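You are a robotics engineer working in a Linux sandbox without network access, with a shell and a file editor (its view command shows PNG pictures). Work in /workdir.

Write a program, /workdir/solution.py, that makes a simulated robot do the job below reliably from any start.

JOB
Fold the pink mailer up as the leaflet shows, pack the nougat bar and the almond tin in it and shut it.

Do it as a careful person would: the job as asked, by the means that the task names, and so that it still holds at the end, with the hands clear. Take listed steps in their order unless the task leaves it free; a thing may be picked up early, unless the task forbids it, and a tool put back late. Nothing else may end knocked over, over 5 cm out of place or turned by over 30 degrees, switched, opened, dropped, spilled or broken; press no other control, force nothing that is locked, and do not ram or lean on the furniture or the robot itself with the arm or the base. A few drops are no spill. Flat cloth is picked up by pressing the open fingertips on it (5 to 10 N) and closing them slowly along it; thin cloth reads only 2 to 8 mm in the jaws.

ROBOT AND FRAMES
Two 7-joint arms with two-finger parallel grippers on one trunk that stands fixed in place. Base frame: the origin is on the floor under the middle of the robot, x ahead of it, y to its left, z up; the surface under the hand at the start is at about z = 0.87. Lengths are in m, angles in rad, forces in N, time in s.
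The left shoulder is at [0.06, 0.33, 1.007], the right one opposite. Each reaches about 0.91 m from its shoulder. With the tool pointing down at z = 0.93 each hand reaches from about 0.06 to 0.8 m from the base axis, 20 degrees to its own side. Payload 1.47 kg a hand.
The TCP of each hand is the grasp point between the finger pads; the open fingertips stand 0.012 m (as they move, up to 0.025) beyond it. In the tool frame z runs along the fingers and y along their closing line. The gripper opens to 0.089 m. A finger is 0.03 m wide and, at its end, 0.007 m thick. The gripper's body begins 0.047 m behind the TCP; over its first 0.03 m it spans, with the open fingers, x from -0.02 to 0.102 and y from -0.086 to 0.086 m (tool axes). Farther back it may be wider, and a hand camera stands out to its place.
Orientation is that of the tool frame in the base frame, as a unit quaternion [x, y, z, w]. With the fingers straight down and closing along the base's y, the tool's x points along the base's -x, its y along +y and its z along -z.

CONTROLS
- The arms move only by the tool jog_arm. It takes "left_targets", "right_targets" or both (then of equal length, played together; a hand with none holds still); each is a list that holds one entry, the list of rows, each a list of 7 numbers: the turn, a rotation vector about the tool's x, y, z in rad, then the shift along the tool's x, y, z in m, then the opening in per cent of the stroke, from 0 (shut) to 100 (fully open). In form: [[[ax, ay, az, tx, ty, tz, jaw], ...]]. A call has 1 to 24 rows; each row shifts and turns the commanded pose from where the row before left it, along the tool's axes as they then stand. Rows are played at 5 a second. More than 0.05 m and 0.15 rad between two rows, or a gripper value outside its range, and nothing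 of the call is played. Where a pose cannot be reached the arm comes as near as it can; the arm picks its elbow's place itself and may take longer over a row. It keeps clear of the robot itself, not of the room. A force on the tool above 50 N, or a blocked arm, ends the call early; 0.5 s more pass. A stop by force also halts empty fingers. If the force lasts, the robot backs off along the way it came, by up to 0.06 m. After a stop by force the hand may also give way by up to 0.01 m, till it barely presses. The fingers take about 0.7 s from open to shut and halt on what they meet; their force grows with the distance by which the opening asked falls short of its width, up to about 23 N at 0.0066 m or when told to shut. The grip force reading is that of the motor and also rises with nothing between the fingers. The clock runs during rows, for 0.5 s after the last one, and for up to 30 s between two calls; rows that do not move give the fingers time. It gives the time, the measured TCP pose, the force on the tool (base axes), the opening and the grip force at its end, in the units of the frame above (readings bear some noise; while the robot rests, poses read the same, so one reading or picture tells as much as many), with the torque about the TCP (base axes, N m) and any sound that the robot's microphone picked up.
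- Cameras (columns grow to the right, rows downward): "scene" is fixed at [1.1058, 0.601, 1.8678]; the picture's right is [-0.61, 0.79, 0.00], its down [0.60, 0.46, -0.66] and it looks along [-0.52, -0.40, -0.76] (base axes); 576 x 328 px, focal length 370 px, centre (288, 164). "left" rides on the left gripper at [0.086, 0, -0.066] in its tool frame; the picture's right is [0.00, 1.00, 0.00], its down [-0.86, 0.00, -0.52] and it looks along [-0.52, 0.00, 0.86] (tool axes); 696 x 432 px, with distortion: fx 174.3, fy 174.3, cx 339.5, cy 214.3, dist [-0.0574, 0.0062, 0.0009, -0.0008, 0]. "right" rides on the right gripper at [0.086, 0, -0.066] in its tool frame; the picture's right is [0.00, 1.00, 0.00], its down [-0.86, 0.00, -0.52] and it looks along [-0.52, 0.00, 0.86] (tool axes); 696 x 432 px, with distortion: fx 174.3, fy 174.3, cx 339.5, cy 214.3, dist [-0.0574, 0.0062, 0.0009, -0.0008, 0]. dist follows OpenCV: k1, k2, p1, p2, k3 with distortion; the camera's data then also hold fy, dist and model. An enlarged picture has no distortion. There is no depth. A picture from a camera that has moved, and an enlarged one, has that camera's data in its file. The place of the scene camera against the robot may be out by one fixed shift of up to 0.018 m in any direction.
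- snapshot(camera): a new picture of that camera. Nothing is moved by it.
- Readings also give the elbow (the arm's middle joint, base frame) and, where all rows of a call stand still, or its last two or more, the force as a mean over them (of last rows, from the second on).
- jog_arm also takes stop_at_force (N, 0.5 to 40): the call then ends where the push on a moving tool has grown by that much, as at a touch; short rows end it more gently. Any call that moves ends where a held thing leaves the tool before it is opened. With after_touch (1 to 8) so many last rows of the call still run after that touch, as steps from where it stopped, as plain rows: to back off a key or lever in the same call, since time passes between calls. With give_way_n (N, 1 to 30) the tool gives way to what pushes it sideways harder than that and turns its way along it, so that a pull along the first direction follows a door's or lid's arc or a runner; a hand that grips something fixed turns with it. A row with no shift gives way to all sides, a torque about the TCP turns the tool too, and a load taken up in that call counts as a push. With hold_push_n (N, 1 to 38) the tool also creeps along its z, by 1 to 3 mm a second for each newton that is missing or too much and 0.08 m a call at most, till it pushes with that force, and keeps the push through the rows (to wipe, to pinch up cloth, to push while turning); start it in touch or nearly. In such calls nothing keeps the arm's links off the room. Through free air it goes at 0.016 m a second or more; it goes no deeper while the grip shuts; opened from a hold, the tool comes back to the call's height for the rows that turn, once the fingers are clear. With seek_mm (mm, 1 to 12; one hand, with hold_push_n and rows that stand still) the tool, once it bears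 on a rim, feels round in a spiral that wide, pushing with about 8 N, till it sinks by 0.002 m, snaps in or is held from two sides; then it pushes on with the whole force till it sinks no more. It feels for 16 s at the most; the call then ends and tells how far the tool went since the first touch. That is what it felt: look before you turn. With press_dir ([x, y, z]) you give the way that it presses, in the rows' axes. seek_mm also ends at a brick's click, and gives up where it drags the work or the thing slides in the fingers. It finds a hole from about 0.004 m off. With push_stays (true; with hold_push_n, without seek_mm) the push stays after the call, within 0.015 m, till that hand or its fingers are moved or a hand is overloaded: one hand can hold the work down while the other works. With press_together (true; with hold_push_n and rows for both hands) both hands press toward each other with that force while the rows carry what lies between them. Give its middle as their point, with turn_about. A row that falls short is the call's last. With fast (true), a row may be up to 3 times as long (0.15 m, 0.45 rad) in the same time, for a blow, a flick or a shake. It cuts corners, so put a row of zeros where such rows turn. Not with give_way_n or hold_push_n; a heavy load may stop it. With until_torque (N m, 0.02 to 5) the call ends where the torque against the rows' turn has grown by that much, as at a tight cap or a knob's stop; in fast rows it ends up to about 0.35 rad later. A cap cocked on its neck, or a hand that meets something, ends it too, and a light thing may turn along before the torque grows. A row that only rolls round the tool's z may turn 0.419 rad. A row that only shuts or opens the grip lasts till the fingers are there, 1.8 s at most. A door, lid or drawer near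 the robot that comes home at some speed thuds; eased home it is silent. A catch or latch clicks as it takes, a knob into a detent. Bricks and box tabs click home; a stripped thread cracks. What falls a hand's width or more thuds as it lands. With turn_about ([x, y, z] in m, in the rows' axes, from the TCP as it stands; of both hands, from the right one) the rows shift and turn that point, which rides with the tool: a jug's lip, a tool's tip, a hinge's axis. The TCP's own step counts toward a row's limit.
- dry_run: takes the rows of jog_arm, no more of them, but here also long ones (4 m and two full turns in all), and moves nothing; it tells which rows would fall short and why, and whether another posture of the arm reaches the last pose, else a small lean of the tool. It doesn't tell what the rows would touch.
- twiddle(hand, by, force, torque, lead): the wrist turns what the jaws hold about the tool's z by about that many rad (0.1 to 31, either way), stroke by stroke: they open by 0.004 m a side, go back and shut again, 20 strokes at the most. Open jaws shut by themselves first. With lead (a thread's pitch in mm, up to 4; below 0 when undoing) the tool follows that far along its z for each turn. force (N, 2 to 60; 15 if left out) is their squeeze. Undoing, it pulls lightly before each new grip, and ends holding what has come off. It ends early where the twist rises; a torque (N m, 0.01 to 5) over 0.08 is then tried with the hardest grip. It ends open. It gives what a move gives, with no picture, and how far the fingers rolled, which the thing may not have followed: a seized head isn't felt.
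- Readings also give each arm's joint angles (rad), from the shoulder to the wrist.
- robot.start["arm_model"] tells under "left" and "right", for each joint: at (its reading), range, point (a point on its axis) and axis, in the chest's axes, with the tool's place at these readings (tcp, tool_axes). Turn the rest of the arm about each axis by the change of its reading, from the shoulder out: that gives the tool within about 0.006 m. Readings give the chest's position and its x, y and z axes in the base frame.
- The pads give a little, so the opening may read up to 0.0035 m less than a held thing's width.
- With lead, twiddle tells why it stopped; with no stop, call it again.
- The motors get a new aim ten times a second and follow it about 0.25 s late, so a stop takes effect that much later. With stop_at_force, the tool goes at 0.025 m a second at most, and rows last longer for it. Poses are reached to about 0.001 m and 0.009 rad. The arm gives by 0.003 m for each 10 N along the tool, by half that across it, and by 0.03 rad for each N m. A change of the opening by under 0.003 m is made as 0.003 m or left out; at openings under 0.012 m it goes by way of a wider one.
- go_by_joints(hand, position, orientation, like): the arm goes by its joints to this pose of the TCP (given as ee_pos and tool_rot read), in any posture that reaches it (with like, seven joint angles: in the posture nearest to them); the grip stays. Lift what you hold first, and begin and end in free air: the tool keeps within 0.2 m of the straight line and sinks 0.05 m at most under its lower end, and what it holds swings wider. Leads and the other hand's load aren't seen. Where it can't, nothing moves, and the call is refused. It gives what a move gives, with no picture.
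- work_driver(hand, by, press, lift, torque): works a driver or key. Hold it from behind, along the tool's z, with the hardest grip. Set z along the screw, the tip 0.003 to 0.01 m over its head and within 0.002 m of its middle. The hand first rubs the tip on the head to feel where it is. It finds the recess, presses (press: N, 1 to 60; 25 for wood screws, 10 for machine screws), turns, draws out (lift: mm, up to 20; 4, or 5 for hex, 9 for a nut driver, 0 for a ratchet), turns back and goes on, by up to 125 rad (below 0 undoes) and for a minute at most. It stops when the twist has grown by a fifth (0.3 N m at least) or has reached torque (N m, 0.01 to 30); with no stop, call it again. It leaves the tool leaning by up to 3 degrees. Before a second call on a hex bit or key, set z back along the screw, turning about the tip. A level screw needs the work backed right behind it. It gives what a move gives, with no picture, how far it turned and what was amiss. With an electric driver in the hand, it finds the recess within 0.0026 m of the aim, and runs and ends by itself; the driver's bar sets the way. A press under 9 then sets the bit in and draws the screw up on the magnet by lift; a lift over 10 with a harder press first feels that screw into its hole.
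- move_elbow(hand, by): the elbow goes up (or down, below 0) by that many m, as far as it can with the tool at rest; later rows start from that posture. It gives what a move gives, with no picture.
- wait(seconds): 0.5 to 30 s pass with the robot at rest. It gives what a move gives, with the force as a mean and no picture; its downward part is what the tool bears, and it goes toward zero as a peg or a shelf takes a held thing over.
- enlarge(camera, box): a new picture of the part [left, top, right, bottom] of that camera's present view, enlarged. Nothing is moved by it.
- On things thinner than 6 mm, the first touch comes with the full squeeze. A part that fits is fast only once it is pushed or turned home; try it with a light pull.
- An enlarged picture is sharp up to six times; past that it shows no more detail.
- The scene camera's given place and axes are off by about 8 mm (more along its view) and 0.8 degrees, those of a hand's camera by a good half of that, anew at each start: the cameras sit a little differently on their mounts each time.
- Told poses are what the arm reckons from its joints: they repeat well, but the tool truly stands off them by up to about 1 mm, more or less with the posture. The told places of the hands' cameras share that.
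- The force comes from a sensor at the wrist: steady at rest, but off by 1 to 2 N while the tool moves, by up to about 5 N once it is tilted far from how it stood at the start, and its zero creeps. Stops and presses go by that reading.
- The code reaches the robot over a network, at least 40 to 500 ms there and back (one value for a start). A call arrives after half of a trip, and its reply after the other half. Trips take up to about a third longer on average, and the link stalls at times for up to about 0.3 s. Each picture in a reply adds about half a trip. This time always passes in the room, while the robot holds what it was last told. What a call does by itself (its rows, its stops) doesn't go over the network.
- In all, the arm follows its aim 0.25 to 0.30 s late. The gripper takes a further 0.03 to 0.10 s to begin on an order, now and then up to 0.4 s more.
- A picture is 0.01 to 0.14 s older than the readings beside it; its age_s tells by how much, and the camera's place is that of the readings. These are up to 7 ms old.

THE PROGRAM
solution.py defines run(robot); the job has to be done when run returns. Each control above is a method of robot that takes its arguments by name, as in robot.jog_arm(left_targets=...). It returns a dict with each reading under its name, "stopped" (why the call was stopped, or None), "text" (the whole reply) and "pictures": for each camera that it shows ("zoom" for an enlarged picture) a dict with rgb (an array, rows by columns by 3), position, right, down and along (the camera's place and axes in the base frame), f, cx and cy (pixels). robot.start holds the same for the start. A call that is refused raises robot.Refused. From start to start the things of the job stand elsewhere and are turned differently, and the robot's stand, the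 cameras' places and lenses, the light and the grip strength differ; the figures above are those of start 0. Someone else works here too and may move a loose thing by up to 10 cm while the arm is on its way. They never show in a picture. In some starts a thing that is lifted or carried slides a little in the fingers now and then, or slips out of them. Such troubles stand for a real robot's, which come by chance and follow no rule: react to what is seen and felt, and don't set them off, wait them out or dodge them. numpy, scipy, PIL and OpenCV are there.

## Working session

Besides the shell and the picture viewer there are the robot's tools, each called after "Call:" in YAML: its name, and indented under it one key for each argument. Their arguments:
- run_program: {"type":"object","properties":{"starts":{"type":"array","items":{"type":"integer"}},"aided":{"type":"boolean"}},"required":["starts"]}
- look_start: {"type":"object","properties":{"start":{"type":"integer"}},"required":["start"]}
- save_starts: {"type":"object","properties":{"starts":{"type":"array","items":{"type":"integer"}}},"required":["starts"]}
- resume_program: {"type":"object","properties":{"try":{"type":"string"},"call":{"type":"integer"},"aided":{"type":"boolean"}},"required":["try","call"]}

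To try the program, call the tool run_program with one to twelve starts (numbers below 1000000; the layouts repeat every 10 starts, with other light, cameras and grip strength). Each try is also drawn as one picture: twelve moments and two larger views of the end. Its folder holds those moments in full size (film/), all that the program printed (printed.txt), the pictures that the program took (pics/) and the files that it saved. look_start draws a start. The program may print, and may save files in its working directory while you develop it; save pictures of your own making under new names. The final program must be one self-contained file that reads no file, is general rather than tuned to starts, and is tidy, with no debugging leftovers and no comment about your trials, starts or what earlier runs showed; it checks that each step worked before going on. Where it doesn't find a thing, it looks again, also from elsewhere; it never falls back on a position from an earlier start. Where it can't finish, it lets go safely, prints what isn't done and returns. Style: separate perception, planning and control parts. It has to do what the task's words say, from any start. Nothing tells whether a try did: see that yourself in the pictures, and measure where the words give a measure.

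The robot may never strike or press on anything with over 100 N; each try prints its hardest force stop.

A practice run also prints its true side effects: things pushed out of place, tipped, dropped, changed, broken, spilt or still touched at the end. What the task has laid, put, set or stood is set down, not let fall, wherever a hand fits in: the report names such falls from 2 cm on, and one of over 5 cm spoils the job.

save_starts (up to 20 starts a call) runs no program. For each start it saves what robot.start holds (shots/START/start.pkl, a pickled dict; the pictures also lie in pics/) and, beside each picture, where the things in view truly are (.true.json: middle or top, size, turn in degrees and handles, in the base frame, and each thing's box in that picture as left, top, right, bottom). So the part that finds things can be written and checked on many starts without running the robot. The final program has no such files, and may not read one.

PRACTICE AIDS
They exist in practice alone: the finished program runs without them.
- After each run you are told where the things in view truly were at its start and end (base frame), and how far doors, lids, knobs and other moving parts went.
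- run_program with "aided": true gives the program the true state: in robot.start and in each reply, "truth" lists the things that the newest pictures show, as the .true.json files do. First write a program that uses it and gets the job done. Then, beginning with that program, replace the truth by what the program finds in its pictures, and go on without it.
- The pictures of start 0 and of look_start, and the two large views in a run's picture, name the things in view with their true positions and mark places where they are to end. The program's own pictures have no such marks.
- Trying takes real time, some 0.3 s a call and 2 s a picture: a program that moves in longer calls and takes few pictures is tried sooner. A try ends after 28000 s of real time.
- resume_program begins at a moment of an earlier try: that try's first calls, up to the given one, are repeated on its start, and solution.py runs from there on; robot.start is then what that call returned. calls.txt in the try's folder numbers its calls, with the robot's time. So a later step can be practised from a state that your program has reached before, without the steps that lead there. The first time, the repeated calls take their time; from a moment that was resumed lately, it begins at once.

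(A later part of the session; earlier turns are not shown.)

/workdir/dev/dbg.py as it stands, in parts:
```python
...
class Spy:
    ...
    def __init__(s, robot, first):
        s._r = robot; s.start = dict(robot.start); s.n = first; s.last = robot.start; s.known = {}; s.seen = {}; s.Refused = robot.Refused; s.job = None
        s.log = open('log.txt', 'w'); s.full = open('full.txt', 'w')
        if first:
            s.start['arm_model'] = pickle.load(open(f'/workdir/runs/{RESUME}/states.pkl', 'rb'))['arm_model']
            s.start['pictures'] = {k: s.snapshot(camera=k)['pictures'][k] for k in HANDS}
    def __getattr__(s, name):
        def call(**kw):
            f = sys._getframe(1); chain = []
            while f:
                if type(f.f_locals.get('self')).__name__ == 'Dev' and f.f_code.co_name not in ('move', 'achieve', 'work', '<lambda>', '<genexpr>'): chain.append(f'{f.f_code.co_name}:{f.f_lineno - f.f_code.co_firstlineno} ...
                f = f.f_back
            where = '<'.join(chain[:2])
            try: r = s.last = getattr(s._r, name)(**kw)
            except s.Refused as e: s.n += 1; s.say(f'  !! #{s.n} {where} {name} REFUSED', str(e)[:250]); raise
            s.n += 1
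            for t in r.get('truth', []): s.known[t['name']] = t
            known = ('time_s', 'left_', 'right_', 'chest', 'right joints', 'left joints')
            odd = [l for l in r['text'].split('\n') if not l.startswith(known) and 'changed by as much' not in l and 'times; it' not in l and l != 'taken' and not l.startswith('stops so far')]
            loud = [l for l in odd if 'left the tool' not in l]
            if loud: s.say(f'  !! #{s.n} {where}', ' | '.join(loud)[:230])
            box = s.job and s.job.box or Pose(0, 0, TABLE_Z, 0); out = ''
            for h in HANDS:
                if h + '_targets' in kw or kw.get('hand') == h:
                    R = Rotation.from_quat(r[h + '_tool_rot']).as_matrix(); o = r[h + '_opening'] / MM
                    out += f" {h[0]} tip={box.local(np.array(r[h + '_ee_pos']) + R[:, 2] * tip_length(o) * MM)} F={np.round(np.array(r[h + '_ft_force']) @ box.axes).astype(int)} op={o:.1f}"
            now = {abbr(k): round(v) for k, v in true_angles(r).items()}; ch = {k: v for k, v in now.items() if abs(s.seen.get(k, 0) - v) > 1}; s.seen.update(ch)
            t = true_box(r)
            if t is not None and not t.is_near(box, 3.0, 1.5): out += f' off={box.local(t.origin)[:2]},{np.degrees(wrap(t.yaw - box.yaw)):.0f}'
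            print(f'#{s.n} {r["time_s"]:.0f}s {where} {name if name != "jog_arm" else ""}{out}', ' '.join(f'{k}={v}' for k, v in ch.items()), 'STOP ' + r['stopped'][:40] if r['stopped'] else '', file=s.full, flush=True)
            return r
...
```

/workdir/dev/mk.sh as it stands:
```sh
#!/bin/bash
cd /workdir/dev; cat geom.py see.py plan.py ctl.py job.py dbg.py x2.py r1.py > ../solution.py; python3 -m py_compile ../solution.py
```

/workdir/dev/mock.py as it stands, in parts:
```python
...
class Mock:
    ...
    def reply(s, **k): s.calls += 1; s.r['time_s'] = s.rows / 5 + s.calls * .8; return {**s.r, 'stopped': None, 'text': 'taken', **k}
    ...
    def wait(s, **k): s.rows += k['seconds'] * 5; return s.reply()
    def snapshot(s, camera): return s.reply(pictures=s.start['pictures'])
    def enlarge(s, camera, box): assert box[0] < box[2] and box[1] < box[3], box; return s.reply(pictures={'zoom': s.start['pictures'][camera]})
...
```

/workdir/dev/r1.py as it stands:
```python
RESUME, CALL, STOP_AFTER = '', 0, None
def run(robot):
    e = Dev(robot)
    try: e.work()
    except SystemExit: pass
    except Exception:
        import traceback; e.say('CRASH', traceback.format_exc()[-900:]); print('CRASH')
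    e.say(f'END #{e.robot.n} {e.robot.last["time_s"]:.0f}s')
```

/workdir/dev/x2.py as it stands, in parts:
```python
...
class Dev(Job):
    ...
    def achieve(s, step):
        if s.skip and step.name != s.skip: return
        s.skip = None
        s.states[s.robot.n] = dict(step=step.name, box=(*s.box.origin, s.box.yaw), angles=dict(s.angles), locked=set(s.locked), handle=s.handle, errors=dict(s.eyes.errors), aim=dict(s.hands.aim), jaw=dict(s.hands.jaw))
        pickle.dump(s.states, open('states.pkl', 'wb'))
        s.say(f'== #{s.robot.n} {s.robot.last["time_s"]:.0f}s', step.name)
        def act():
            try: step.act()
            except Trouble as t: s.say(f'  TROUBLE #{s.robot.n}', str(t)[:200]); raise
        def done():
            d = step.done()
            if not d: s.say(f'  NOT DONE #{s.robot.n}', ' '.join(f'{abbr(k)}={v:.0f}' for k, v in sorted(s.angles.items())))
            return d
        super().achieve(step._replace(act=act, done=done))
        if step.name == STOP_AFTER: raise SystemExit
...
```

Call:
run_program:
  starts: [10,11,12,13,14,15,16,17,18,19]
  aided: true

```text
start 10: the program crashed; ended at 13 s after 8 calls; force stops 0; side effects: none; picture: runs/041_start10/film.png
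truly, at the start (base frame, m): pink mailer middle [0.603, 0.062, 0.871], turned 165.0 degrees; nougat bar middle [0.662, -0.239, 0.879], turned 75.0 degrees; pink mailer inside top [0.602, 0.059, 0.873], turned 165.0 degrees; almond tin middle [0.64, 0.388, 0.88], turned 77.0 degrees; pink mailer right lid wing middle [0.462, -0.082, 0.871], turned to 0.0 degrees (shut 90.0, open 0.0); pink mailer right inner wall middle [0.42, 0.11, 0.871], turned to -0.0 degrees (shut 90.0, open 0.0); pink mailer right back ear middle [0.475, 0.006, 0.871], turned to -0.0 degrees (shut 90.0, open 0.0); pink mailer right wall top middle [0.453, 0.101, 0.871], turned to -0.0 degrees (shut 90.0, open 0.0); pink mailer tuck flap middle [0.539, -0.186, 0.871], turned to 0.0 degrees (shut 90.0, open 0.0); pink mailer lid middle [0.56, -0.106, 0.871], turned to 0.0 degrees (shut 90.0, open 0.0); pink mailer right outer wall middle [0.487, 0.093, 0.871], turned to 0.0 degrees (shut 90.0, open 0.0); pink mailer right front ear middle [0.519, 0.174, 0.871], turned to 0.0 degrees (shut 90.0, open 0.0); pink mailer back wall middle [0.581, -0.023, 0.871], turned to -0.0 degrees (shut 90.0, open 0.0); pink mailer left lid wing middle [0.657, -0.132, 0.871], turned to 0.0 degrees (shut 90.0, open 0.0); pink mailer front wall middle [0.625, 0.147, 0.871], turned to -0.0 degrees (shut 90.0, open 0.0)
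truly, at the end (base frame, m): pink mailer middle [0.603, 0.062, 0.871], turned 165.0 degrees; nougat bar middle [0.662, -0.239, 0.879], turned 75.0 degrees; pink mailer inside top [0.602, 0.059, 0.873], turned 165.0 degrees; almond tin middle [0.64, 0.388, 0.88], turned 77.0 degrees; pink mailer right inner wall middle [0.42, 0.11, 0.871], turned to -0.0 degrees (shut 90.0, open 0.0); pink mailer right wall top middle [0.453, 0.101, 0.871], turned to -0.0 degrees (shut 90.0, open 0.0); pink mailer right outer wall middle [0.487, 0.093, 0.871], turned to 0.0 degrees (shut 90.0, open 0.0); pink mailer right front ear middle [0.519, 0.174, 0.871], turned to 0.0 degrees (shut 90.0, open 0.0); pink mailer right back ear middle [0.475, 0.006, 0.871], turned to -0.0 degrees (shut 90.0, open 0.0); pink mailer tuck flap middle [0.539, -0.186, 0.871], turned to 0.0 degrees (shut 90.0, open 0.0); pink mailer right lid wing middle [0.462, -0.082, 0.871], turned to 0.0 degrees (shut 90.0, open 0.0); pink mailer front wall middle [0.625, 0.147, 0.871], turned to -0.0 degrees (shut 90.0, open 0.0); pink mailer back wall middle [0.581, -0.023, 0.871], turned to -0.0 degrees (shut 90.0, open 0.0); pink mailer lid middle [0.56, -0.106, 0.871], turned to 0.0 degrees (shut 90.0, open 0.0); pink mailer left lid wing middle [0.657, -0.132, 0.871], turned to 0.0 degrees (shut 90.0, open 0.0)
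truly, parts that move: pink mailer right lid wing turns from 90 (shut) to 0 (open) degrees: 0 at the start, 0 to 0 on the way, 0 at the end; pink mailer right inner wall turns from 90 (shut) to 0 (open) degrees: -0 at the start, -0 to -0 on the way, -0 at the end; pink mailer right back ear turns from 90 (shut) to 0 (open) degrees: -0 at the start, -0 to -0 on the way, -0 at the end; pink mailer right wall top turns from 90 (shut) to 0 (open) degrees: -0 at the start, -0 to -0 on the way, -0 at the end; pink mailer tuck flap turns from 90 (shut) to 0 (open) degrees: 0 at the start, 0 to 0 on the way, 0 at the end; pink mailer lid turns from 90 (shut) to 0 (open) degrees: 0 at the start, 0 to 0 on the way, 0 at the end; pink mailer right outer wall turns from 90 (shut) to 0 (open) degrees: 0 at the start, 0 to 0 on the way, 0 at the end; pink mailer right front ear turns from 90 (shut) to 0 (open) degrees: 0 at the start, 0 to 0 on the way, 0 at the end
CRASH
Traceback (most recent call last):
  File "solution.py", line 1967, in run
    e.say(f'END #{e.robot.n} {e.robot.last["time_s"]:.0f}s')
                              ~~~~~~~~~~~~^^^^^^^^^^
KeyError: 'time_s'

start 11: the program crashed; ended at 14 s after 8 calls; force stops 0; side effects: none; picture: runs/041_start11/film.png
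truly, at the start (base frame, m): pink mailer middle [0.524, 0.031, 0.871], turned 9.0 degrees; nougat bar middle [0.583, -0.24, 0.879], turned 17.0 degrees; pink mailer inside top [0.524, 0.035, 0.873], turned 9.0 degrees; almond tin middle [0.583, 0.416, 0.88], turned 118.0 degrees; pink mailer left front ear middle [0.43, -0.072, 0.871], turned to 0.0 degrees (shut 90.0, open 0.0); pink mailer left wall top middle [0.372, 0.006, 0.871], turned to -0.0 degrees (shut 90.0, open 0.0); pink mailer left inner wall middle [0.338, 0.0, 0.871], turned to -0.0 degrees (shut 90.0, open 0.0); pink mailer left outer wall middle [0.406, 0.011, 0.871], turned to 0.0 degrees (shut 90.0, open 0.0); pink mailer front wall middle [0.539, -0.056, 0.871], turned to -0.0 degrees (shut 90.0, open 0.0); pink mailer left back ear middle [0.402, 0.099, 0.871], turned to 0.0 degrees (shut 90.0, open 0.0); pink mailer left lid wing middle [0.397, 0.187, 0.871], turned to 0.0 degrees (shut 90.0, open 0.0); pink mailer back wall middle [0.51, 0.118, 0.871], turned to -0.0 degrees (shut 90.0, open 0.0); pink mailer right front ear middle [0.647, -0.037, 0.871], turned to 0.0 degrees (shut 90.0, open 0.0); pink mailer tuck flap middle [0.483, 0.285, 0.871], turned to 0.0 degrees (shut 90.0, open 0.0); pink mailer lid middle [0.496, 0.203, 0.871], turned to 0.0 degrees (shut 90.0, open 0.0); pink mailer right outer wall middle [0.643, 0.05, 0.871], turned to 0.0 degrees (shut 90.0, open 0.0)
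truly, at the end (base frame, m): pink mailer middle [0.524, 0.031, 0.871], turned 9.0 degrees; nougat bar middle [0.583, -0.24, 0.879], turned 17.0 degrees; pink mailer inside top [0.524, 0.035, 0.873], turned 9.0 degrees; almond tin middle [0.583, 0.416, 0.88], turned 118.0 degrees; pink mailer left back ear middle [0.402, 0.099, 0.871], turned to 0.0 degrees (shut 90.0, open 0.0); pink mailer left lid wing middle [0.397, 0.187, 0.871], turned to 0.0 degrees (shut 90.0, open 0.0); pink mailer left outer wall middle [0.406, 0.011, 0.871], turned to 0.0 degrees (shut 90.0, open 0.0); pink mailer back wall middle [0.51, 0.118, 0.871], turned to -0.0 degrees (shut 90.0, open 0.0); pink mailer lid middle [0.496, 0.203, 0.871], turned to 0.0 degrees (shut 90.0, open 0.0); pink mailer left wall top middle [0.372, 0.006, 0.871], turned to -0.0 degrees (shut 90.0, open 0.0); pink mailer left inner wall middle [0.338, 0.0, 0.871], turned to -0.0 degrees (shut 90.0, open 0.0); pink mailer tuck flap middle [0.483, 0.285, 0.871], turned to 0.0 degrees (shut 90.0, open 0.0); pink mailer left front ear middle [0.43, -0.072, 0.871], turned to 0.0 degrees (shut 90.0, open 0.0); pink mailer right lid wing middle [0.595, 0.22, 0.871], turned to 0.0 degrees (shut 90.0, open 0.0); pink mailer right back ear middle [0.619, 0.134, 0.871], turned to -0.0 degrees (shut 90.0, open 0.0); pink mailer front wall middle [0.539, -0.056, 0.871], turned to -0.0 degrees (shut 90.0, open 0.0)
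truly, parts that move: pink mailer left front ear turns from 90 (shut) to 0 (open) degrees: 0 at the start, 0 to 0 on the way, 0 at the end; pink mailer left wall top turns from 90 (shut) to 0 (open) degrees: -0 at the start, -0 to -0 on the way, -0 at the end; pink mailer left inner wall turns from 90 (shut) to 0 (open) degrees: -0 at the start, -0 to -0 on the way, -0 at the end; pink mailer left outer wall turns from 90 (shut) to 0 (open) degrees: 0 at the start, 0 to 0 on the way, 0 at the end; pink mailer front wall turns from 90 (shut) to 0 (open) degrees: -0 at the start, -0 to -0 on the way, -0 at the end; pink mailer left back ear turns from 90 (shut) to 0 (open) degrees: 0 at the start, 0 to 0 on the way, 0 at the end; pink mailer left lid wing turns from 90 (shut) to 0 (open) degrees: 0 at the start, 0 to 0 on the way, 0 at the end; pink mailer back wall turns from 90 (shut) to 0 (open) degrees: -0 at the start, -0 to -0 on the way, -0 at the end
CRASH
Traceback (most recent call last):
  File "solution.py", line 1967, in run
    e.say(f'END #{e.robot.n} {e.robot.last["time_s"]:.0f}s')
                              ~~~~~~~~~~~~^^^^^^^^^^
KeyError: 'time_s'

start 12: the program crashed; ended at 15 s after 8 calls; force stops 0; side effects: none; picture: runs/041_start12/film.png
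truly, at the start (base frame, m): pink mailer middle [0.581, -0.102, 0.871], turned -49.0 degrees; nougat bar middle [0.625, -0.327, 0.879], turned -94.0 degrees; pink mailer inside top [0.584, -0.099, 0.873], turned -49.0 degrees; almond tin middle [0.66, 0.272, 0.88], turned 107.0 degrees; pink mailer left inner wall middle [0.458, 0.042, 0.871], turned to -0.0 degrees (shut 90.0, open 0.0); pink mailer left wall top middle [0.48, 0.016, 0.871], turned to -0.0 degrees (shut 90.0, open 0.0); pink mailer left outer wall middle [0.503, -0.011, 0.871], turned to 0.0 degrees (shut 90.0, open 0.0); pink mailer left front ear middle [0.444, -0.075, 0.871], turned to 0.0 degrees (shut 90.0, open 0.0); mailer leaflet middle [0.483, 0.416, 1.003], turned 91.0 degrees; pink mailer left back ear middle [0.575, 0.038, 0.871], turned to 0.0 degrees (shut 90.0, open 0.0); pink mailer left lid wing middle [0.648, 0.088, 0.871], turned to 0.0 degrees (shut 90.0, open 0.0)
truly, at the end (base frame, m): pink mailer middle [0.581, -0.102, 0.871], turned -49.0 degrees; nougat bar middle [0.625, -0.327, 0.879], turned -94.0 degrees; pink mailer inside top [0.584, -0.099, 0.873], turned -49.0 degrees; almond tin middle [0.66, 0.272, 0.88], turned 107.0 degrees; pink mailer left inner wall middle [0.458, 0.042, 0.871], turned to -0.0 degrees (shut 90.0, open 0.0); pink mailer left wall top middle [0.48, 0.016, 0.871], turned to -0.0 degrees (shut 90.0, open 0.0); pink mailer right front ear middle [0.587, -0.242, 0.871], turned to 0.0 degrees (shut 90.0, open 0.0); pink mailer front wall middle [0.515, -0.159, 0.871], turned to -0.0 degrees (shut 90.0, open 0.0); pink mailer left outer wall middle [0.503, -0.011, 0.871], turned to 0.0 degrees (shut 90.0, open 0.0); mailer leaflet middle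 [0.483, 0.416, 1.003], turned 91.0 degrees; pink mailer left back ear middle [0.575, 0.038, 0.871], turned to 0.0 degrees (shut 90.0, open 0.0); pink mailer left front ear middle [0.444, -0.075, 0.871], turned to 0.0 degrees (shut 90.0, open 0.0); pink mailer right outer wall middle [0.66, -0.193, 0.871], turned to 0.0 degrees (shut 90.0, open 0.0); pink mailer right wall top middle [0.682, -0.219, 0.871], turned to -0.0 degrees (shut 90.0, open 0.0); pink mailer left lid wing middle [0.648, 0.088, 0.871], turned to 0.0 degrees (shut 90.0, open 0.0); pink mailer right inner wall middle [0.705, -0.245, 0.871], turned to -0.0 degrees (shut 90.0, open 0.0)
truly, parts that move: pink mailer left inner wall turns from 90 (shut) to 0 (open) degrees: -0 at the start, -0 to -0 on the way, -0 at the end; pink mailer left wall top turns from 90 (shut) to 0 (open) degrees: -0 at the start, -0 to -0 on the way, -0 at the end; pink mailer left outer wall turns from 90 (shut) to 0 (open) degrees: 0 at the start, 0 to 0 on the way, 0 at the end; pink mailer left front ear turns from 90 (shut) to 0 (open) degrees: 0 at the start, 0 to 0 on the way, 0 at the end; pink mailer left back ear turns from 90 (shut) to 0 (open) degrees: 0 at the start, 0 to 0 on the way, 0 at the end; pink mailer left lid wing turns from 90 (shut) to 0 (open) degrees: 0 at the start, 0 to 0 on the way, 0 at the end; pink mailer right front ear turns from 90 (shut) to 0 (open) degrees: 0 at the start, 0 to 0 on the way, 0 at the end; pink mailer front wall turns from 90 (shut) to 0 (open) degrees: -0 at the start, -0 to -0 on the way, -0 at the end
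CRASH
Traceback (most recent call last):
  File "solution.py", line 1967, in run
    e.say(f'END #{e.robot.n} {e.robot.last["time_s"]:.0f}s')
                              ~~~~~~~~~~~~^^^^^^^^^^
KeyError: 'time_s'

start 13: the program crashed; ended at 16 s after 8 calls; force stops 0; side effects: none; picture: runs/041_start13/film.png
truly, at the start (base frame, m): pink mailer middle [0.621, -0.038, 0.871], turned 68.0 degrees; nougat bar middle [0.64, -0.449, 0.879], turned 168.0 degrees; pink mailer inside top [0.618, -0.037, 0.873], turned 68.0 degrees; almond tin middle [0.658, 0.26, 0.88], turned 90.0 degrees; pink mailer left lid wing middle [0.422, -0.064, 0.871], turned to 0.0 degrees (shut 90.0, open 0.0); pink mailer left back ear middle [0.499, -0.107, 0.871], turned to 0.0 degrees (shut 90.0, open 0.0); pink mailer tuck flap middle [0.384, 0.06, 0.871], turned to 0.0 degrees (shut 90.0, open 0.0); pink mailer left inner wall middle [0.549, -0.213, 0.871], turned to -0.0 degrees (shut 90.0, open 0.0); pink mailer right lid wing middle [0.498, 0.121, 0.871], turned to 0.0 degrees (shut 90.0, open 0.0); pink mailer lid middle [0.46, 0.028, 0.871], turned to 0.0 degrees (shut 90.0, open 0.0); pink mailer left wall top middle [0.562, -0.182, 0.871], turned to -0.0 degrees (shut 90.0, open 0.0); pink mailer left outer wall middle [0.576, -0.149, 0.871], turned to 0.0 degrees (shut 90.0, open 0.0); pink mailer back wall middle [0.54, -0.005, 0.871], turned to -0.0 degrees (shut 90.0, open 0.0); pink mailer right back ear middle [0.583, 0.096, 0.871], turned to -0.0 degrees (shut 90.0, open 0.0); mailer leaflet middle [0.455, 0.443, 1.003], turned 87.0 degrees; pink mailer left front ear middle [0.66, -0.173, 0.871], turned to 0.0 degrees (shut 90.0, open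 0.0)
truly, at the end (base frame, m): pink mailer middle [0.621, -0.038, 0.871], turned 68.0 degrees; nougat bar middle [0.64, -0.449, 0.879], turned 168.0 degrees; pink mailer inside top [0.618, -0.037, 0.873], turned 68.0 degrees; almond tin middle [0.658, 0.26, 0.88], turned 90.0 degrees; pink mailer tuck flap middle [0.384, 0.06, 0.871], turned to 0.0 degrees (shut 90.0, open 0.0); pink mailer right lid wing middle [0.498, 0.121, 0.871], turned to 0.0 degrees (shut 90.0, open 0.0); pink mailer lid middle [0.46, 0.028, 0.871], turned to 0.0 degrees (shut 90.0, open 0.0); pink mailer left inner wall middle [0.549, -0.213, 0.871], turned to -0.0 degrees (shut 90.0, open 0.0); pink mailer left wall top middle [0.562, -0.182, 0.871], turned to -0.0 degrees (shut 90.0, open 0.0); pink mailer right back ear middle [0.583, 0.096, 0.871], turned to -0.0 degrees (shut 90.0, open 0.0); pink mailer left lid wing middle [0.422, -0.064, 0.871], turned to 0.0 degrees (shut 90.0, open 0.0); pink mailer back wall middle [0.54, -0.005, 0.871], turned to -0.0 degrees (shut 90.0, open 0.0); mailer leaflet middle [0.455, 0.443, 1.003], turned 87.0 degrees; pink mailer left outer wall middle [0.576, -0.149, 0.871], turned to 0.0 degrees (shut 90.0, open 0.0); pink mailer left back ear middle [0.499, -0.107, 0.871], turned to 0.0 degrees (shut 90.0, open 0.0); pink mailer left front ear middle [0.66, -0.173, 0.871], turned to 0.0 degrees (shut 90.0, open 0.0)
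truly, parts that move: pink mailer left lid wing turns from 90 (shut) to 0 (open) degrees: 0 at the start, 0 to 0 on the way, 0 at the end; pink mailer left back ear turns from 90 (shut) to 0 (open) degrees: 0 at the start, 0 to 0 on the way, 0 at the end; pink mailer tuck flap turns from 90 (shut) to 0 (open) degrees: 0 at the start, 0 to 0 on the way, 0 at the end; pink mailer left inner wall turns from 90 (shut) to 0 (open) degrees: -0 at the start, -0 to -0 on the way, -0 at the end; pink mailer right lid wing turns from 90 (shut) to 0 (open) degrees: 0 at the start, 0 to 0 on the way, 0 at the end; pink mailer lid turns from 90 (shut) to 0 (open) degrees: 0 at the start, 0 to 0 on the way, 0 at the end; pink mailer left wall top turns from 90 (shut) to 0 (open) degrees: -0 at the start, -0 to -0 on the way, -0 at the end; pink mailer left outer wall turns from 90 (shut) to 0 (open) degrees: 0 at the start, 0 to 0 on the way, 0 at the end
CRASH
Traceback (most recent call last):
  File "solution.py", line 1967, in run
    e.say(f'END #{e.robot.n} {e.robot.last["time_s"]:.0f}s')
                              ~~~~~~~~~~~~^^^^^^^^^^
KeyError: 'time_s'

start 14: the program crashed; ended at 11 s after 8 calls; force stops 0; side effects: none; picture: runs/041_start14/film.png
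truly, at the start (base frame, m): pink mailer middle [0.517, 0.129, 0.871], turned 162.0 degrees; nougat bar middle [0.671, -0.126, 0.879], turned 48.0 degrees; pink mailer inside top [0.516, 0.125, 0.873], turned 162.0 degrees; almond tin middle [0.689, 0.443, 0.88], turned 57.0 degrees; mailer leaflet middle [0.439, 0.618, 1.003], turned 88.0 degrees
truly, at the end (base frame, m): pink mailer middle [0.517, 0.129, 0.871], turned 162.0 degrees; nougat bar middle [0.671, -0.126, 0.879], turned 48.0 degrees; pink mailer inside top [0.516, 0.125, 0.873], turned 162.0 degrees; almond tin middle [0.689, 0.443, 0.88], turned 57.0 degrees; pink mailer right outer wall middle [0.403, 0.165, 0.871], turned to 0.0 degrees (shut 90.0, open 0.0); pink mailer right wall top middle [0.369, 0.176, 0.871], turned to -0.0 degrees (shut 90.0, open 0.0); pink mailer right back ear middle [0.386, 0.08, 0.871], turned to -0.0 degrees (shut 90.0, open 0.0); pink mailer right inner wall middle [0.337, 0.186, 0.871], turned to -0.0 degrees (shut 90.0, open 0.0); pink mailer right front ear middle [0.439, 0.245, 0.871], turned to 0.0 degrees (shut 90.0, open 0.0); pink mailer back wall middle [0.49, 0.045, 0.871], turned to -0.0 degrees (shut 90.0, open 0.0); pink mailer right lid wing middle [0.368, -0.007, 0.871], turned to 0.0 degrees (shut 90.0, open 0.0); pink mailer front wall middle [0.544, 0.213, 0.871], turned to -0.0 degrees (shut 90.0, open 0.0); pink mailer lid middle [0.464, -0.037, 0.871], turned to 0.0 degrees (shut 90.0, open 0.0); pink mailer tuck flap middle [0.439, -0.116, 0.871], turned to 0.0 degrees (shut 90.0, open 0.0); pink mailer left back ear middle [0.596, 0.013, 0.871], turned to 0.0 degrees (shut 90.0, open 0.0); pink mailer left outer wall middle [0.631, 0.093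, 0.871], turned to 0.0 degrees (shut 90.0, open 0.0)
truly, parts that move: pink mailer tuck flap turns from 90 (shut) to 0 (open) degrees: 0 at the start, 0 to 0 on the way, 0 at the end; pink mailer left lid wing turns from 90 (shut) to 0 (open) degrees: 0 at the start, 0 to 0 on the way, 0 at the end; pink mailer lid turns from 90 (shut) to 0 (open) degrees: 0 at the start, 0 to 0 on the way, 0 at the end; pink mailer right outer wall turns from 90 (shut) to 0 (open) degrees: 0 at the start, 0 to 0 on the way, 0 at the end; pink mailer right wall top turns from 90 (shut) to 0 (open) degrees: -0 at the start, -0 to -0 on the way, -0 at the end; pink mailer right back ear turns from 90 (shut) to 0 (open) degrees: -0 at the start, -0 to -0 on the way, -0 at the end; pink mailer right inner wall turns from 90 (shut) to 0 (open) degrees: -0 at the start, -0 to -0 on the way, -0 at the end; pink mailer right front ear turns from 90 (shut) to 0 (open) degrees: 0 at the start, 0 to 0 on the way, 0 at the end
CRASH
Traceback (most recent call last):
  File "solution.py", line 1967, in run
    e.say(f'END #{e.robot.n} {e.robot.last["time_s"]:.0f}s')
                              ~~~~~~~~~~~~^^^^^^^^^^
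KeyError: 'time_s'

start 15: the program crashed; ended at 13 s after 8 calls; force stops 0; side effects: none; picture: runs/041_start15/film.png
truly, at the start (base frame, m): pink mailer middle [0.554, 0.05, 0.871], turned 154.0 degrees; nougat bar middle [0.573, -0.273, 0.879], turned -9.0 degrees; pink mailer inside top [0.552, 0.047, 0.873], turned 154.0 degrees; almond tin middle [0.632, 0.357, 0.88], turned 90.0 degrees; mailer leaflet middle [0.422, 0.569, 1.003], turned 81.0 degrees
truly, at the end (base frame, m): pink mailer middle [0.554, 0.05, 0.871], turned 154.0 degrees; nougat bar middle [0.573, -0.273, 0.879], turned -9.0 degrees; pink mailer inside top [0.552, 0.047, 0.873], turned 154.0 degrees; almond tin middle [0.632, 0.357, 0.88], turned 90.0 degrees; pink mailer right inner wall middle [0.384, 0.133, 0.871], turned to -0.0 degrees (shut 90.0, open 0.0); pink mailer right wall top middle [0.415, 0.118, 0.871], turned to -0.0 degrees (shut 90.0, open 0.0); pink mailer right outer wall middle [0.446, 0.103, 0.871], turned to 0.0 degrees (shut 90.0, open 0.0); pink mailer right front ear middle [0.493, 0.176, 0.871], turned to 0.0 degrees (shut 90.0, open 0.0); pink mailer right back ear middle [0.417, 0.02, 0.871], turned to 0.0 degrees (shut 90.0, open 0.0); pink mailer tuck flap middle [0.442, -0.181, 0.871], turned to 0.0 degrees (shut 90.0, open 0.0); pink mailer right lid wing middle [0.387, -0.063, 0.871], turned to 0.0 degrees (shut 90.0, open 0.0); pink mailer front wall middle [0.592, 0.129, 0.871], turned to -0.0 degrees (shut 90.0, open 0.0); pink mailer back wall middle [0.515, -0.029, 0.871], turned to -0.0 degrees (shut 90.0, open 0.0); pink mailer left lid wing middle [0.568, -0.151, 0.871], turned to 0.0 degrees (shut 90.0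, open 0.0); pink mailer lid middle [0.478, -0.107, 0.871], turned to 0.0 degrees (shut 90.0, open 0.0); pink mailer left outer wall middle [0.662, -0.002, 0.871], turned to 0.0 degrees (shut 90.0, open 0.0)
truly, parts that move: pink mailer tuck flap turns from 90 (shut) to 0 (open) degrees: 0 at the start, 0 to 0 on the way, 0 at the end; pink mailer left lid wing turns from 90 (shut) to 0 (open) degrees: 0 at the start, 0 to 0 on the way, 0 at the end; pink mailer lid turns from 90 (shut) to 0 (open) degrees: 0 at the start, 0 to 0 on the way, 0 at the end; pink mailer right lid wing turns from 90 (shut) to 0 (open) degrees: 0 at the start, 0 to 0 on the way, 0 at the end; pink mailer right inner wall turns from 90 (shut) to 0 (open) degrees: -0 at the start, -0 to -0 on the way, -0 at the end; pink mailer right wall top turns from 90 (shut) to 0 (open) degrees: -0 at the start, -0 to -0 on the way, -0 at the end; pink mailer right outer wall turns from 90 (shut) to 0 (open) degrees: 0 at the start, 0 to 0 on the way, 0 at the end; pink mailer right front ear turns from 90 (shut) to 0 (open) degrees: 0 at the start, 0 to 0 on the way, 0 at the end
CRASH
Traceback (most recent call last):
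  File "solution.py", line 1967, in run
    e.say(f'END #{e.robot.n} {e.robot.last["time_s"]:.0f}s')
                              ~~~~~~~~~~~~^^^^^^^^^^
KeyError: 'time_s'

start 16: the program crashed; ended at 15 s after 8 calls; force stops 0; side effects: none; picture: runs/041_start16/film.png
truly, at the start (base frame, m): pink mailer middle [0.578, -0.003, 0.871], turned 42.0 degrees; nougat bar middle [0.605, -0.338, 0.879], turned 13.0 degrees; pink mailer inside top [0.575, -0.001, 0.873], turned 42.0 degrees; almond tin middle [0.597, 0.3, 0.88], turned 79.0 degrees; pink mailer left inner wall middle [0.438, -0.131, 0.871], turned to -0.0 degrees (shut 90.0, open 0.0); pink mailer left front ear middle [0.555, -0.142, 0.871], turned to 0.0 degrees (shut 90.0, open 0.0); pink mailer left wall top middle [0.463, -0.108, 0.871], turned to -0.0 degrees (shut 90.0, open 0.0); pink mailer left outer wall middle [0.489, -0.084, 0.871], turned to 0.0 degrees (shut 90.0, open 0.0); pink mailer left lid wing middle [0.386, 0.058, 0.871], turned to 0.0 degrees (shut 90.0, open 0.0); pink mailer tuck flap middle [0.404, 0.187, 0.871], turned to 0.0 degrees (shut 90.0, open 0.0); pink mailer lid middle [0.46, 0.125, 0.871], turned to 0.0 degrees (shut 90.0, open 0.0); pink mailer left back ear middle [0.438, -0.014, 0.871], turned to 0.0 degrees (shut 90.0, open 0.0); pink mailer back wall middle [0.518, 0.062, 0.871], turned to -0.0 degrees (shut 90.0, open 0.0); pink mailer right lid wing middle [0.534, 0.193, 0.871], turned to 0.0 degrees (shut 90.0, open 0.0); pink mailer front wall middle [0.637, -0.068, 0.871], turned to -0.0 degrees (shut 90.0, open 0.0); pink mailer right back ear middle [0.601, 0.135, 0.871], turned to -0.0 degrees (shut 90.0, open 0.0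)
truly, at the end (base frame, m): pink mailer middle [0.578, -0.003, 0.871], turned 42.0 degrees; nougat bar middle [0.605, -0.338, 0.879], turned 13.0 degrees; pink mailer inside top [0.575, -0.001, 0.873], turned 42.0 degrees; almond tin middle [0.597, 0.3, 0.88], turned 79.0 degrees; pink mailer tuck flap middle [0.404, 0.187, 0.871], turned to 0.0 degrees (shut 90.0, open 0.0); pink mailer lid middle [0.46, 0.125, 0.871], turned to 0.0 degrees (shut 90.0, open 0.0); pink mailer left lid wing middle [0.386, 0.058, 0.871], turned to 0.0 degrees (shut 90.0, open 0.0); pink mailer back wall middle [0.518, 0.062, 0.871], turned to -0.0 degrees (shut 90.0, open 0.0); pink mailer right lid wing middle [0.534, 0.193, 0.871], turned to 0.0 degrees (shut 90.0, open 0.0); pink mailer left back ear middle [0.438, -0.014, 0.871], turned to 0.0 degrees (shut 90.0, open 0.0); pink mailer left inner wall middle [0.438, -0.131, 0.871], turned to -0.0 degrees (shut 90.0, open 0.0); pink mailer right back ear middle [0.601, 0.135, 0.871], turned to -0.0 degrees (shut 90.0, open 0.0); pink mailer left front ear middle [0.555, -0.142, 0.871], turned to 0.0 degrees (shut 90.0, open 0.0); pink mailer left wall top middle [0.463, -0.108, 0.871], turned to -0.0 degrees (shut 90.0, open 0.0); pink mailer left outer wall middle [0.489, -0.084, 0.871], turned to 0.0 degrees (shut 90.0, open 0.0); mailer leaflet middle [0.436, 0.475, 1.003], turned 88.0 degrees
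truly, parts that move: pink mailer left inner wall turns from 90 (shut) to 0 (open) degrees: -0 at the start, -0 to -0 on the way, -0 at the end; pink mailer left front ear turns from 90 (shut) to 0 (open) degrees: 0 at the start, 0 to 0 on the way, 0 at the end; pink mailer left wall top turns from 90 (shut) to 0 (open) degrees: -0 at the start, -0 to -0 on the way, -0 at the end; pink mailer left outer wall turns from 90 (shut) to 0 (open) degrees: 0 at the start, 0 to 0 on the way, 0 at the end; pink mailer left lid wing turns from 90 (shut) to 0 (open) degrees: 0 at the start, 0 to 0 on the way, 0 at the end; pink mailer tuck flap turns from 90 (shut) to 0 (open) degrees: 0 at the start, 0 to 0 on the way, 0 at the end; pink mailer lid turns from 90 (shut) to 0 (open) degrees: 0 at the start, 0 to 0 on the way, 0 at the end; pink mailer left back ear turns from 90 (shut) to 0 (open) degrees: 0 at the start, 0 to 0 on the way, 0 at the end
CRASH
Traceback (most recent call last):
  File "solution.py", line 1967, in run
    e.say(f'END #{e.robot.n} {e.robot.last["time_s"]:.0f}s')
                              ~~~~~~~~~~~~^^^^^^^^^^
KeyError: 'time_s'

start 17: the program crashed; ended at 12 s after 8 calls; force stops 0; side effects: none; picture: runs/041_start17/film.png
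truly, at the start (base frame, m): pink mailer middle [0.576, 0.013, 0.871], turned -4.0 degrees; nougat bar middle [0.618, -0.272, 0.879], turned -21.0 degrees; pink mailer inside top [0.576, 0.017, 0.873], turned -4.0 degrees; almond tin middle [0.587, 0.368, 0.88], turned 84.0 degrees; mailer leaflet middle [0.412, 0.534, 1.003], turned 92.0 degrees; pink mailer left front ear middle [0.46, -0.066, 0.871], turned to 0.0 degrees (shut 90.0, open 0.0); pink mailer left inner wall middle [0.387, 0.026, 0.871], turned to -0.0 degrees (shut 90.0, open 0.0); pink mailer left wall top middle [0.422, 0.024, 0.871], turned to -0.0 degrees (shut 90.0, open 0.0); pink mailer left outer wall middle [0.456, 0.021, 0.871], turned to 0.0 degrees (shut 90.0, open 0.0); pink mailer front wall middle [0.57, -0.075, 0.871], turned to -0.0 degrees (shut 90.0, open 0.0); pink mailer left back ear middle [0.472, 0.107, 0.871], turned to 0.0 degrees (shut 90.0, open 0.0); pink mailer right front ear middle [0.68, -0.081, 0.871], turned to 0.0 degrees (shut 90.0, open 0.0); pink mailer back wall middle [0.582, 0.101, 0.871], turned to -0.0 degrees (shut 90.0, open 0.0)
truly, at the end (base frame, m): pink mailer middle [0.576, 0.013, 0.871], turned -4.0 degrees; nougat bar middle [0.618, -0.272, 0.879], turned -21.0 degrees; pink mailer inside top [0.576, 0.017, 0.873], turned -4.0 degrees; almond tin middle [0.587, 0.368, 0.88], turned 84.0 degrees; pink mailer left back ear middle [0.472, 0.107, 0.871], turned to 0.0 degrees (shut 90.0, open 0.0); pink mailer left inner wall middle [0.387, 0.026, 0.871], turned to -0.0 degrees (shut 90.0, open 0.0); pink mailer left lid wing middle [0.488, 0.194, 0.871], turned to 0.0 degrees (shut 90.0, open 0.0); pink mailer left wall top middle [0.422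, 0.024, 0.871], turned to -0.0 degrees (shut 90.0, open 0.0); pink mailer left outer wall middle [0.456, 0.021, 0.871], turned to 0.0 degrees (shut 90.0, open 0.0); pink mailer back wall middle [0.582, 0.101, 0.871], turned to -0.0 degrees (shut 90.0, open 0.0); pink mailer lid middle [0.588, 0.187, 0.871], turned to 0.0 degrees (shut 90.0, open 0.0); pink mailer left front ear middle [0.46, -0.066, 0.871], turned to 0.0 degrees (shut 90.0, open 0.0); pink mailer tuck flap middle [0.594, 0.269, 0.871], turned to 0.0 degrees (shut 90.0, open 0.0); pink mailer front wall middle [0.57, -0.075, 0.871], turned to -0.0 degrees (shut 90.0, open 0.0); pink mailer right lid wing middle [0.688, 0.18, 0.871], turned to 0.0 degrees (shut 90.0, open 0.0); pink mailer right back ear middle [0.692, 0.091, 0.871], turned to -0.0 degrees (shut 90.0, open 0.0)
truly, parts that move: pink mailer left front ear turns from 90 (shut) to 0 (open) degrees: 0 at the start, 0 to 0 on the way, 0 at the end; pink mailer left inner wall turns from 90 (shut) to 0 (open) degrees: -0 at the start, -0 to -0 on the way, -0 at the end; pink mailer left wall top turns from 90 (shut) to 0 (open) degrees: -0 at the start, -0 to -0 on the way, -0 at the end; pink mailer left outer wall turns from 90 (shut) to 0 (open) degrees: 0 at the start, 0 to 0 on the way, 0 at the end; pink mailer front wall turns from 90 (shut) to 0 (open) degrees: -0 at the start, -0 to -0 on the way, -0 at the end; pink mailer left back ear turns from 90 (shut) to 0 (open) degrees: 0 at the start, 0 to 0 on the way, 0 at the end; pink mailer right front ear turns from 90 (shut) to 0 (open) degrees: 0 at the start, 0 to 0 on the way, 0 at the end; pink mailer back wall turns from 90 (shut) to 0 (open) degrees: -0 at the start, -0 to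 -0 on the way, -0 at the end
CRASH
Traceback (most recent call last):
  File "solution.py", line 1967, in run
    e.say(f'END #{e.robot.n} {e.robot.last["time_s"]:.0f}s')
                              ~~~~~~~~~~~~^^^^^^^^^^
KeyError: 'time_s'

start 18: the program crashed; ended at 17 s after 8 calls; force stops 0; side effects: none; picture: runs/041_start18/film.png
truly, at the start (base frame, m): pink mailer middle [0.637, -0.024, 0.871], turned 55.0 degrees; nougat bar middle [0.709, -0.371, 0.879], turned -71.0 degrees; pink mailer inside top [0.634, -0.022, 0.873], turned 55.0 degrees; almond tin middle [0.688, 0.252, 0.88], turned 126.0 degrees; pink mailer tuck flap middle [0.425, 0.123, 0.871], turned to 0.0 degrees (shut 90.0, open 0.0); pink mailer lid middle [0.493, 0.076, 0.871], turned to 0.0 degrees (shut 90.0, open 0.0); pink mailer left lid wing middle [0.436, -0.007, 0.871], turned to 0.0 degrees (shut 90.0, open 0.0); pink mailer right lid wing middle [0.55, 0.158, 0.871], turned to 0.0 degrees (shut 90.0, open 0.0); pink mailer back wall middle [0.564, 0.026, 0.871], turned to -0.0 degrees (shut 90.0, open 0.0); pink mailer left back ear middle [0.503, -0.065, 0.871], turned to 0.0 degrees (shut 90.0, open 0.0); pink mailer right back ear middle [0.628, 0.116, 0.871], turned to -0.0 degrees (shut 90.0, open 0.0)
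truly, at the end (base frame, m): pink mailer middle [0.637, -0.024, 0.871], turned 55.0 degrees; nougat bar middle [0.709, -0.371, 0.879], turned -71.0 degrees; pink mailer inside top [0.634, -0.022, 0.873], turned 55.0 degrees; almond tin middle [0.688, 0.252, 0.88], turned 126.0 degrees; pink mailer tuck flap middle [0.425, 0.123, 0.871], turned to 0.0 degrees (shut 90.0, open 0.0); pink mailer lid middle [0.493, 0.076, 0.871], turned to 0.0 degrees (shut 90.0, open 0.0); pink mailer left lid wing middle [0.436, -0.007, 0.871], turned to 0.0 degrees (shut 90.0, open 0.0); pink mailer right lid wing middle [0.55, 0.158, 0.871], turned to 0.0 degrees (shut 90.0, open 0.0); pink mailer left inner wall middle [0.529, -0.179, 0.871], turned to -0.0 degrees (shut 90.0, open 0.0); pink mailer back wall middle [0.564, 0.026, 0.871], turned to -0.0 degrees (shut 90.0, open 0.0); pink mailer left wall top middle [0.549, -0.151, 0.871], turned to -0.0 degrees (shut 90.0, open 0.0); pink mailer left back ear middle [0.503, -0.065, 0.871], turned to 0.0 degrees (shut 90.0, open 0.0); pink mailer right back ear middle [0.628, 0.116, 0.871], turned to -0.0 degrees (shut 90.0, open 0.0); pink mailer left outer wall middle [0.568, -0.122, 0.871], turned to 0.0 degrees (shut 90.0, open 0.0); pink mailer left front ear middle [0.645, -0.164, 0.871], turned to 0.0 degrees (shut 90.0, open 0.0); mailer leaflet middle [0.501, 0.497, 1.003], turned 90.0 degrees
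truly, parts that move: pink mailer tuck flap turns from 90 (shut) to 0 (open) degrees: 0 at the start, 0 to 0 on the way, 0 at the end; pink mailer lid turns from 90 (shut) to 0 (open) degrees: 0 at the start, 0 to 0 on the way, 0 at the end; pink mailer left lid wing turns from 90 (shut) to 0 (open) degrees: 0 at the start, 0 to 0 on the way, 0 at the end; pink mailer right lid wing turns from 90 (shut) to 0 (open) degrees: 0 at the start, 0 to 0 on the way, 0 at the end; pink mailer back wall turns from 90 (shut) to 0 (open) degrees: -0 at the start, -0 to -0 on the way, -0 at the end; pink mailer left back ear turns from 90 (shut) to 0 (open) degrees: 0 at the start, 0 to 0 on the way, 0 at the end; pink mailer right back ear turns from 90 (shut) to 0 (open) degrees: -0 at the start, -0 to -0 on the way, -0 at the end; pink mailer left inner wall turns from 90 (shut) to 0 (open) degrees: -0 at the start, -0 to -0 on the way, -0 at the end
CRASH
Traceback (most recent call last):
  File "solution.py", line 1967, in run
    e.say(f'END #{e.robot.n} {e.robot.last["time_s"]:.0f}s')
                              ~~~~~~~~~~~~^^^^^^^^^^
KeyError: 'time_s'

start 19: the program crashed; ended at 15 s after 8 calls; force stops 0; side effects: none; picture: runs/041_start19/film.png
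truly, at the start (base frame, m): pink mailer middle [0.571, 0.084, 0.871], turned 49.0 degrees; nougat bar middle [0.597, -0.204, 0.879], turned 16.0 degrees; pink mailer inside top [0.568, 0.087, 0.873], turned 49.0 degrees; almond tin middle [0.635, 0.418, 0.88], turned 90.0 degrees; pink mailer tuck flap middle [0.378, 0.254, 0.871], turned to 0.0 degrees (shut 90.0, open 0.0); pink mailer lid middle [0.44, 0.199, 0.871], turned to 0.0 degrees (shut 90.0, open 0.0); pink mailer right lid wing middle [0.506, 0.275, 0.871], turned to 0.0 degrees (shut 90.0, open 0.0); pink mailer left lid wing middle [0.374, 0.124, 0.871], turned to 0.0 degrees (shut 90.0, open 0.0); pink mailer back wall middle [0.505, 0.143, 0.871], turned to -0.0 degrees (shut 90.0, open 0.0); pink mailer right back ear middle [0.579, 0.224, 0.871], turned to -0.0 degrees (shut 90.0, open 0.0); pink mailer left back ear middle [0.434, 0.059, 0.871], turned to 0.0 degrees (shut 90.0, open 0.0); pink mailer right outer wall middle [0.651, 0.175, 0.871], turned to 0.0 degrees (shut 90.0, open 0.0); mailer leaflet middle [0.43, 0.594, 1.003], turned 93.0 degrees; pink mailer left outer wall middle [0.492, -0.006, 0.871], turned to 0.0 degrees (shut 90.0, open 0.0); pink mailer right wall top middle [0.674, 0.201, 0.871], turned to -0.0 degrees (shut 90.0, open 0.0); pink mailer left wall top middle [0.469, -0.032, 0.871], turned to -0.0 degrees (shut 90.0, open 0.0)
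truly, at the end (base frame, m): pink mailer middle [0.571, 0.084, 0.871], turned 49.0 degrees; nougat bar middle [0.597, -0.204, 0.879], turned 16.0 degrees; pink mailer inside top [0.568, 0.087, 0.873], turned 49.0 degrees; almond tin middle [0.635, 0.418, 0.88], turned 90.0 degrees; pink mailer left lid wing middle [0.374, 0.124, 0.871], turned to 0.0 degrees (shut 90.0, open 0.0); pink mailer lid middle [0.44, 0.199, 0.871], turned to 0.0 degrees (shut 90.0, open 0.0); pink mailer left back ear middle [0.434, 0.059, 0.871], turned to 0.0 degrees (shut 90.0, open 0.0); pink mailer tuck flap middle [0.378, 0.254, 0.871], turned to 0.0 degrees (shut 90.0, open 0.0); pink mailer back wall middle [0.505, 0.143, 0.871], turned to -0.0 degrees (shut 90.0, open 0.0); pink mailer left outer wall middle [0.492, -0.006, 0.871], turned to 0.0 degrees (shut 90.0, open 0.0); pink mailer right lid wing middle [0.506, 0.275, 0.871], turned to 0.0 degrees (shut 90.0, open 0.0); pink mailer left wall top middle [0.469, -0.032, 0.871], turned to -0.0 degrees (shut 90.0, open 0.0); pink mailer left inner wall middle [0.447, -0.058, 0.871], turned to -0.0 degrees (shut 90.0, open 0.0); pink mailer right back ear middle [0.579, 0.224, 0.871], turned to -0.0 degrees (shut 90.0, open 0.0); pink mailer left front ear middle [0.564, -0.055, 0.871], turned to 0.0 degrees (shut 90.0, open 0.0); pink mailer right outer wall middle [0.651, 0.175, 0.871], turned to 0.0 degrees (shut 90.0, open 0.0)
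truly, parts that move: pink mailer tuck flap turns from 90 (shut) to 0 (open) degrees: 0 at the start, 0 to 0 on the way, 0 at the end; pink mailer lid turns from 90 (shut) to 0 (open) degrees: 0 at the start, 0 to 0 on the way, 0 at the end; pink mailer right lid wing turns from 90 (shut) to 0 (open) degrees: 0 at the start, 0 to 0 on the way, 0 at the end; pink mailer left lid wing turns from 90 (shut) to 0 (open) degrees: 0 at the start, 0 to 0 on the way, 0 at the end; pink mailer back wall turns from 90 (shut) to 0 (open) degrees: -0 at the start, -0 to -0 on the way, -0 at the end; pink mailer right back ear turns from 90 (shut) to 0 (open) degrees: -0 at the start, -0 to -0 on the way, -0 at the end; pink mailer left back ear turns from 90 (shut) to 0 (open) degrees: 0 at the start, 0 to 0 on the way, 0 at the end; pink mailer right outer wall turns from 90 (shut) to 0 (open) degrees: 0 at the start, 0 to 0 on the way, 0 at the end
CRASH
Traceback (most recent call last):
  File "solution.py", line 1967, in run
    e.say(f'END #{e.robot.n} {e.robot.last["time_s"]:.0f}s')
                              ~~~~~~~~~~~~^^^^^^^^^^
KeyError: 'time_s'
```

```bash
cd /workdir/dev; python3 - <<'EOF'
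s=open('dbg.py').read()
s=s.replace("s.n += 1\n            for t in","s.n += 1; s.t = r.get('time_s', s.t)\n            for t in").replace("s.job = None","s.job = None; s.t = 0.0").replace('{r["time_s"]:.0f}s','{s.t:.0f}s')
s=s.replace("if r['stopped'] else ''","if r.get('stopped') else ''")
open('dbg.py','w').write(s)
s=open('x2.py').read(); s=s.replace('s.robot.last["time_s"]','s.robot.t'); open('x2.py','w').write(s)
s=open('r1.py').read(); s=s.replace('e.robot.last["time_s"]','e.robot.t').replace("0, None","0, 'move the bar aside'"); open('r1.py','w').write(s)
s=open('mock.py').read(); s=s.replace("return s.reply(pictures=s.start['pictures'])","return dict(text='taken', stopped=None, pictures=s.start['pictures'])"); open('mock.py','w').write(s)
EOF
./mk.sh; python3 mock.py; cat ../runs/041_start10/log.txt | tail -20
```

```text
21 12.4
#9 survey [580.  50.] 23
#11 L1 lr moved=[0. 0.],0  cov=0.90 
== #11 9s move the bar aside
#24 L2 lr moved=[0. 0.],0  cov=0.90 
END #25 29s

CRASH .say(f'#{s.robot.n} survey', s.box.origin[:2] * 1000, f'{np.degrees(s.box.yaw):.0f}')
    ~~~~~~~~~~~~~~^^^^^^^^^^^
  File "solution.py", line 1270, in survey
    views = [self.look_from(hand, FARTHER[hand], lambda: self.eyes.snapshot(hand)) if elsewhere else self.eyes.snapshot(hand)
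                                                                                                     ~~~~~~~~~~~~~~~~~~^^^^^^
  File "solution.py", line 644, in snapshot
    return self.view(self.robot.snapshot(camera=camera)['pictures'][camera], camera)
                     ~~~~~~~~~~~~~~~~~~~^^^^^^^^^^^^^^^
  File "solution.py", line 1897, in call
    print(f'#{s.n} {r["time_s"]:.0f}s {where} {name if name != "jog_arm" else ""}{out}', ' '.join(f'{k}={v}' for k, v in ch.items()), 'STOP ' + r['stopped'][:40] if r['stopped'] else '', file=s.full, flush=True)
                    ~^^^^^^^^^^
KeyError: 'time_s'
```

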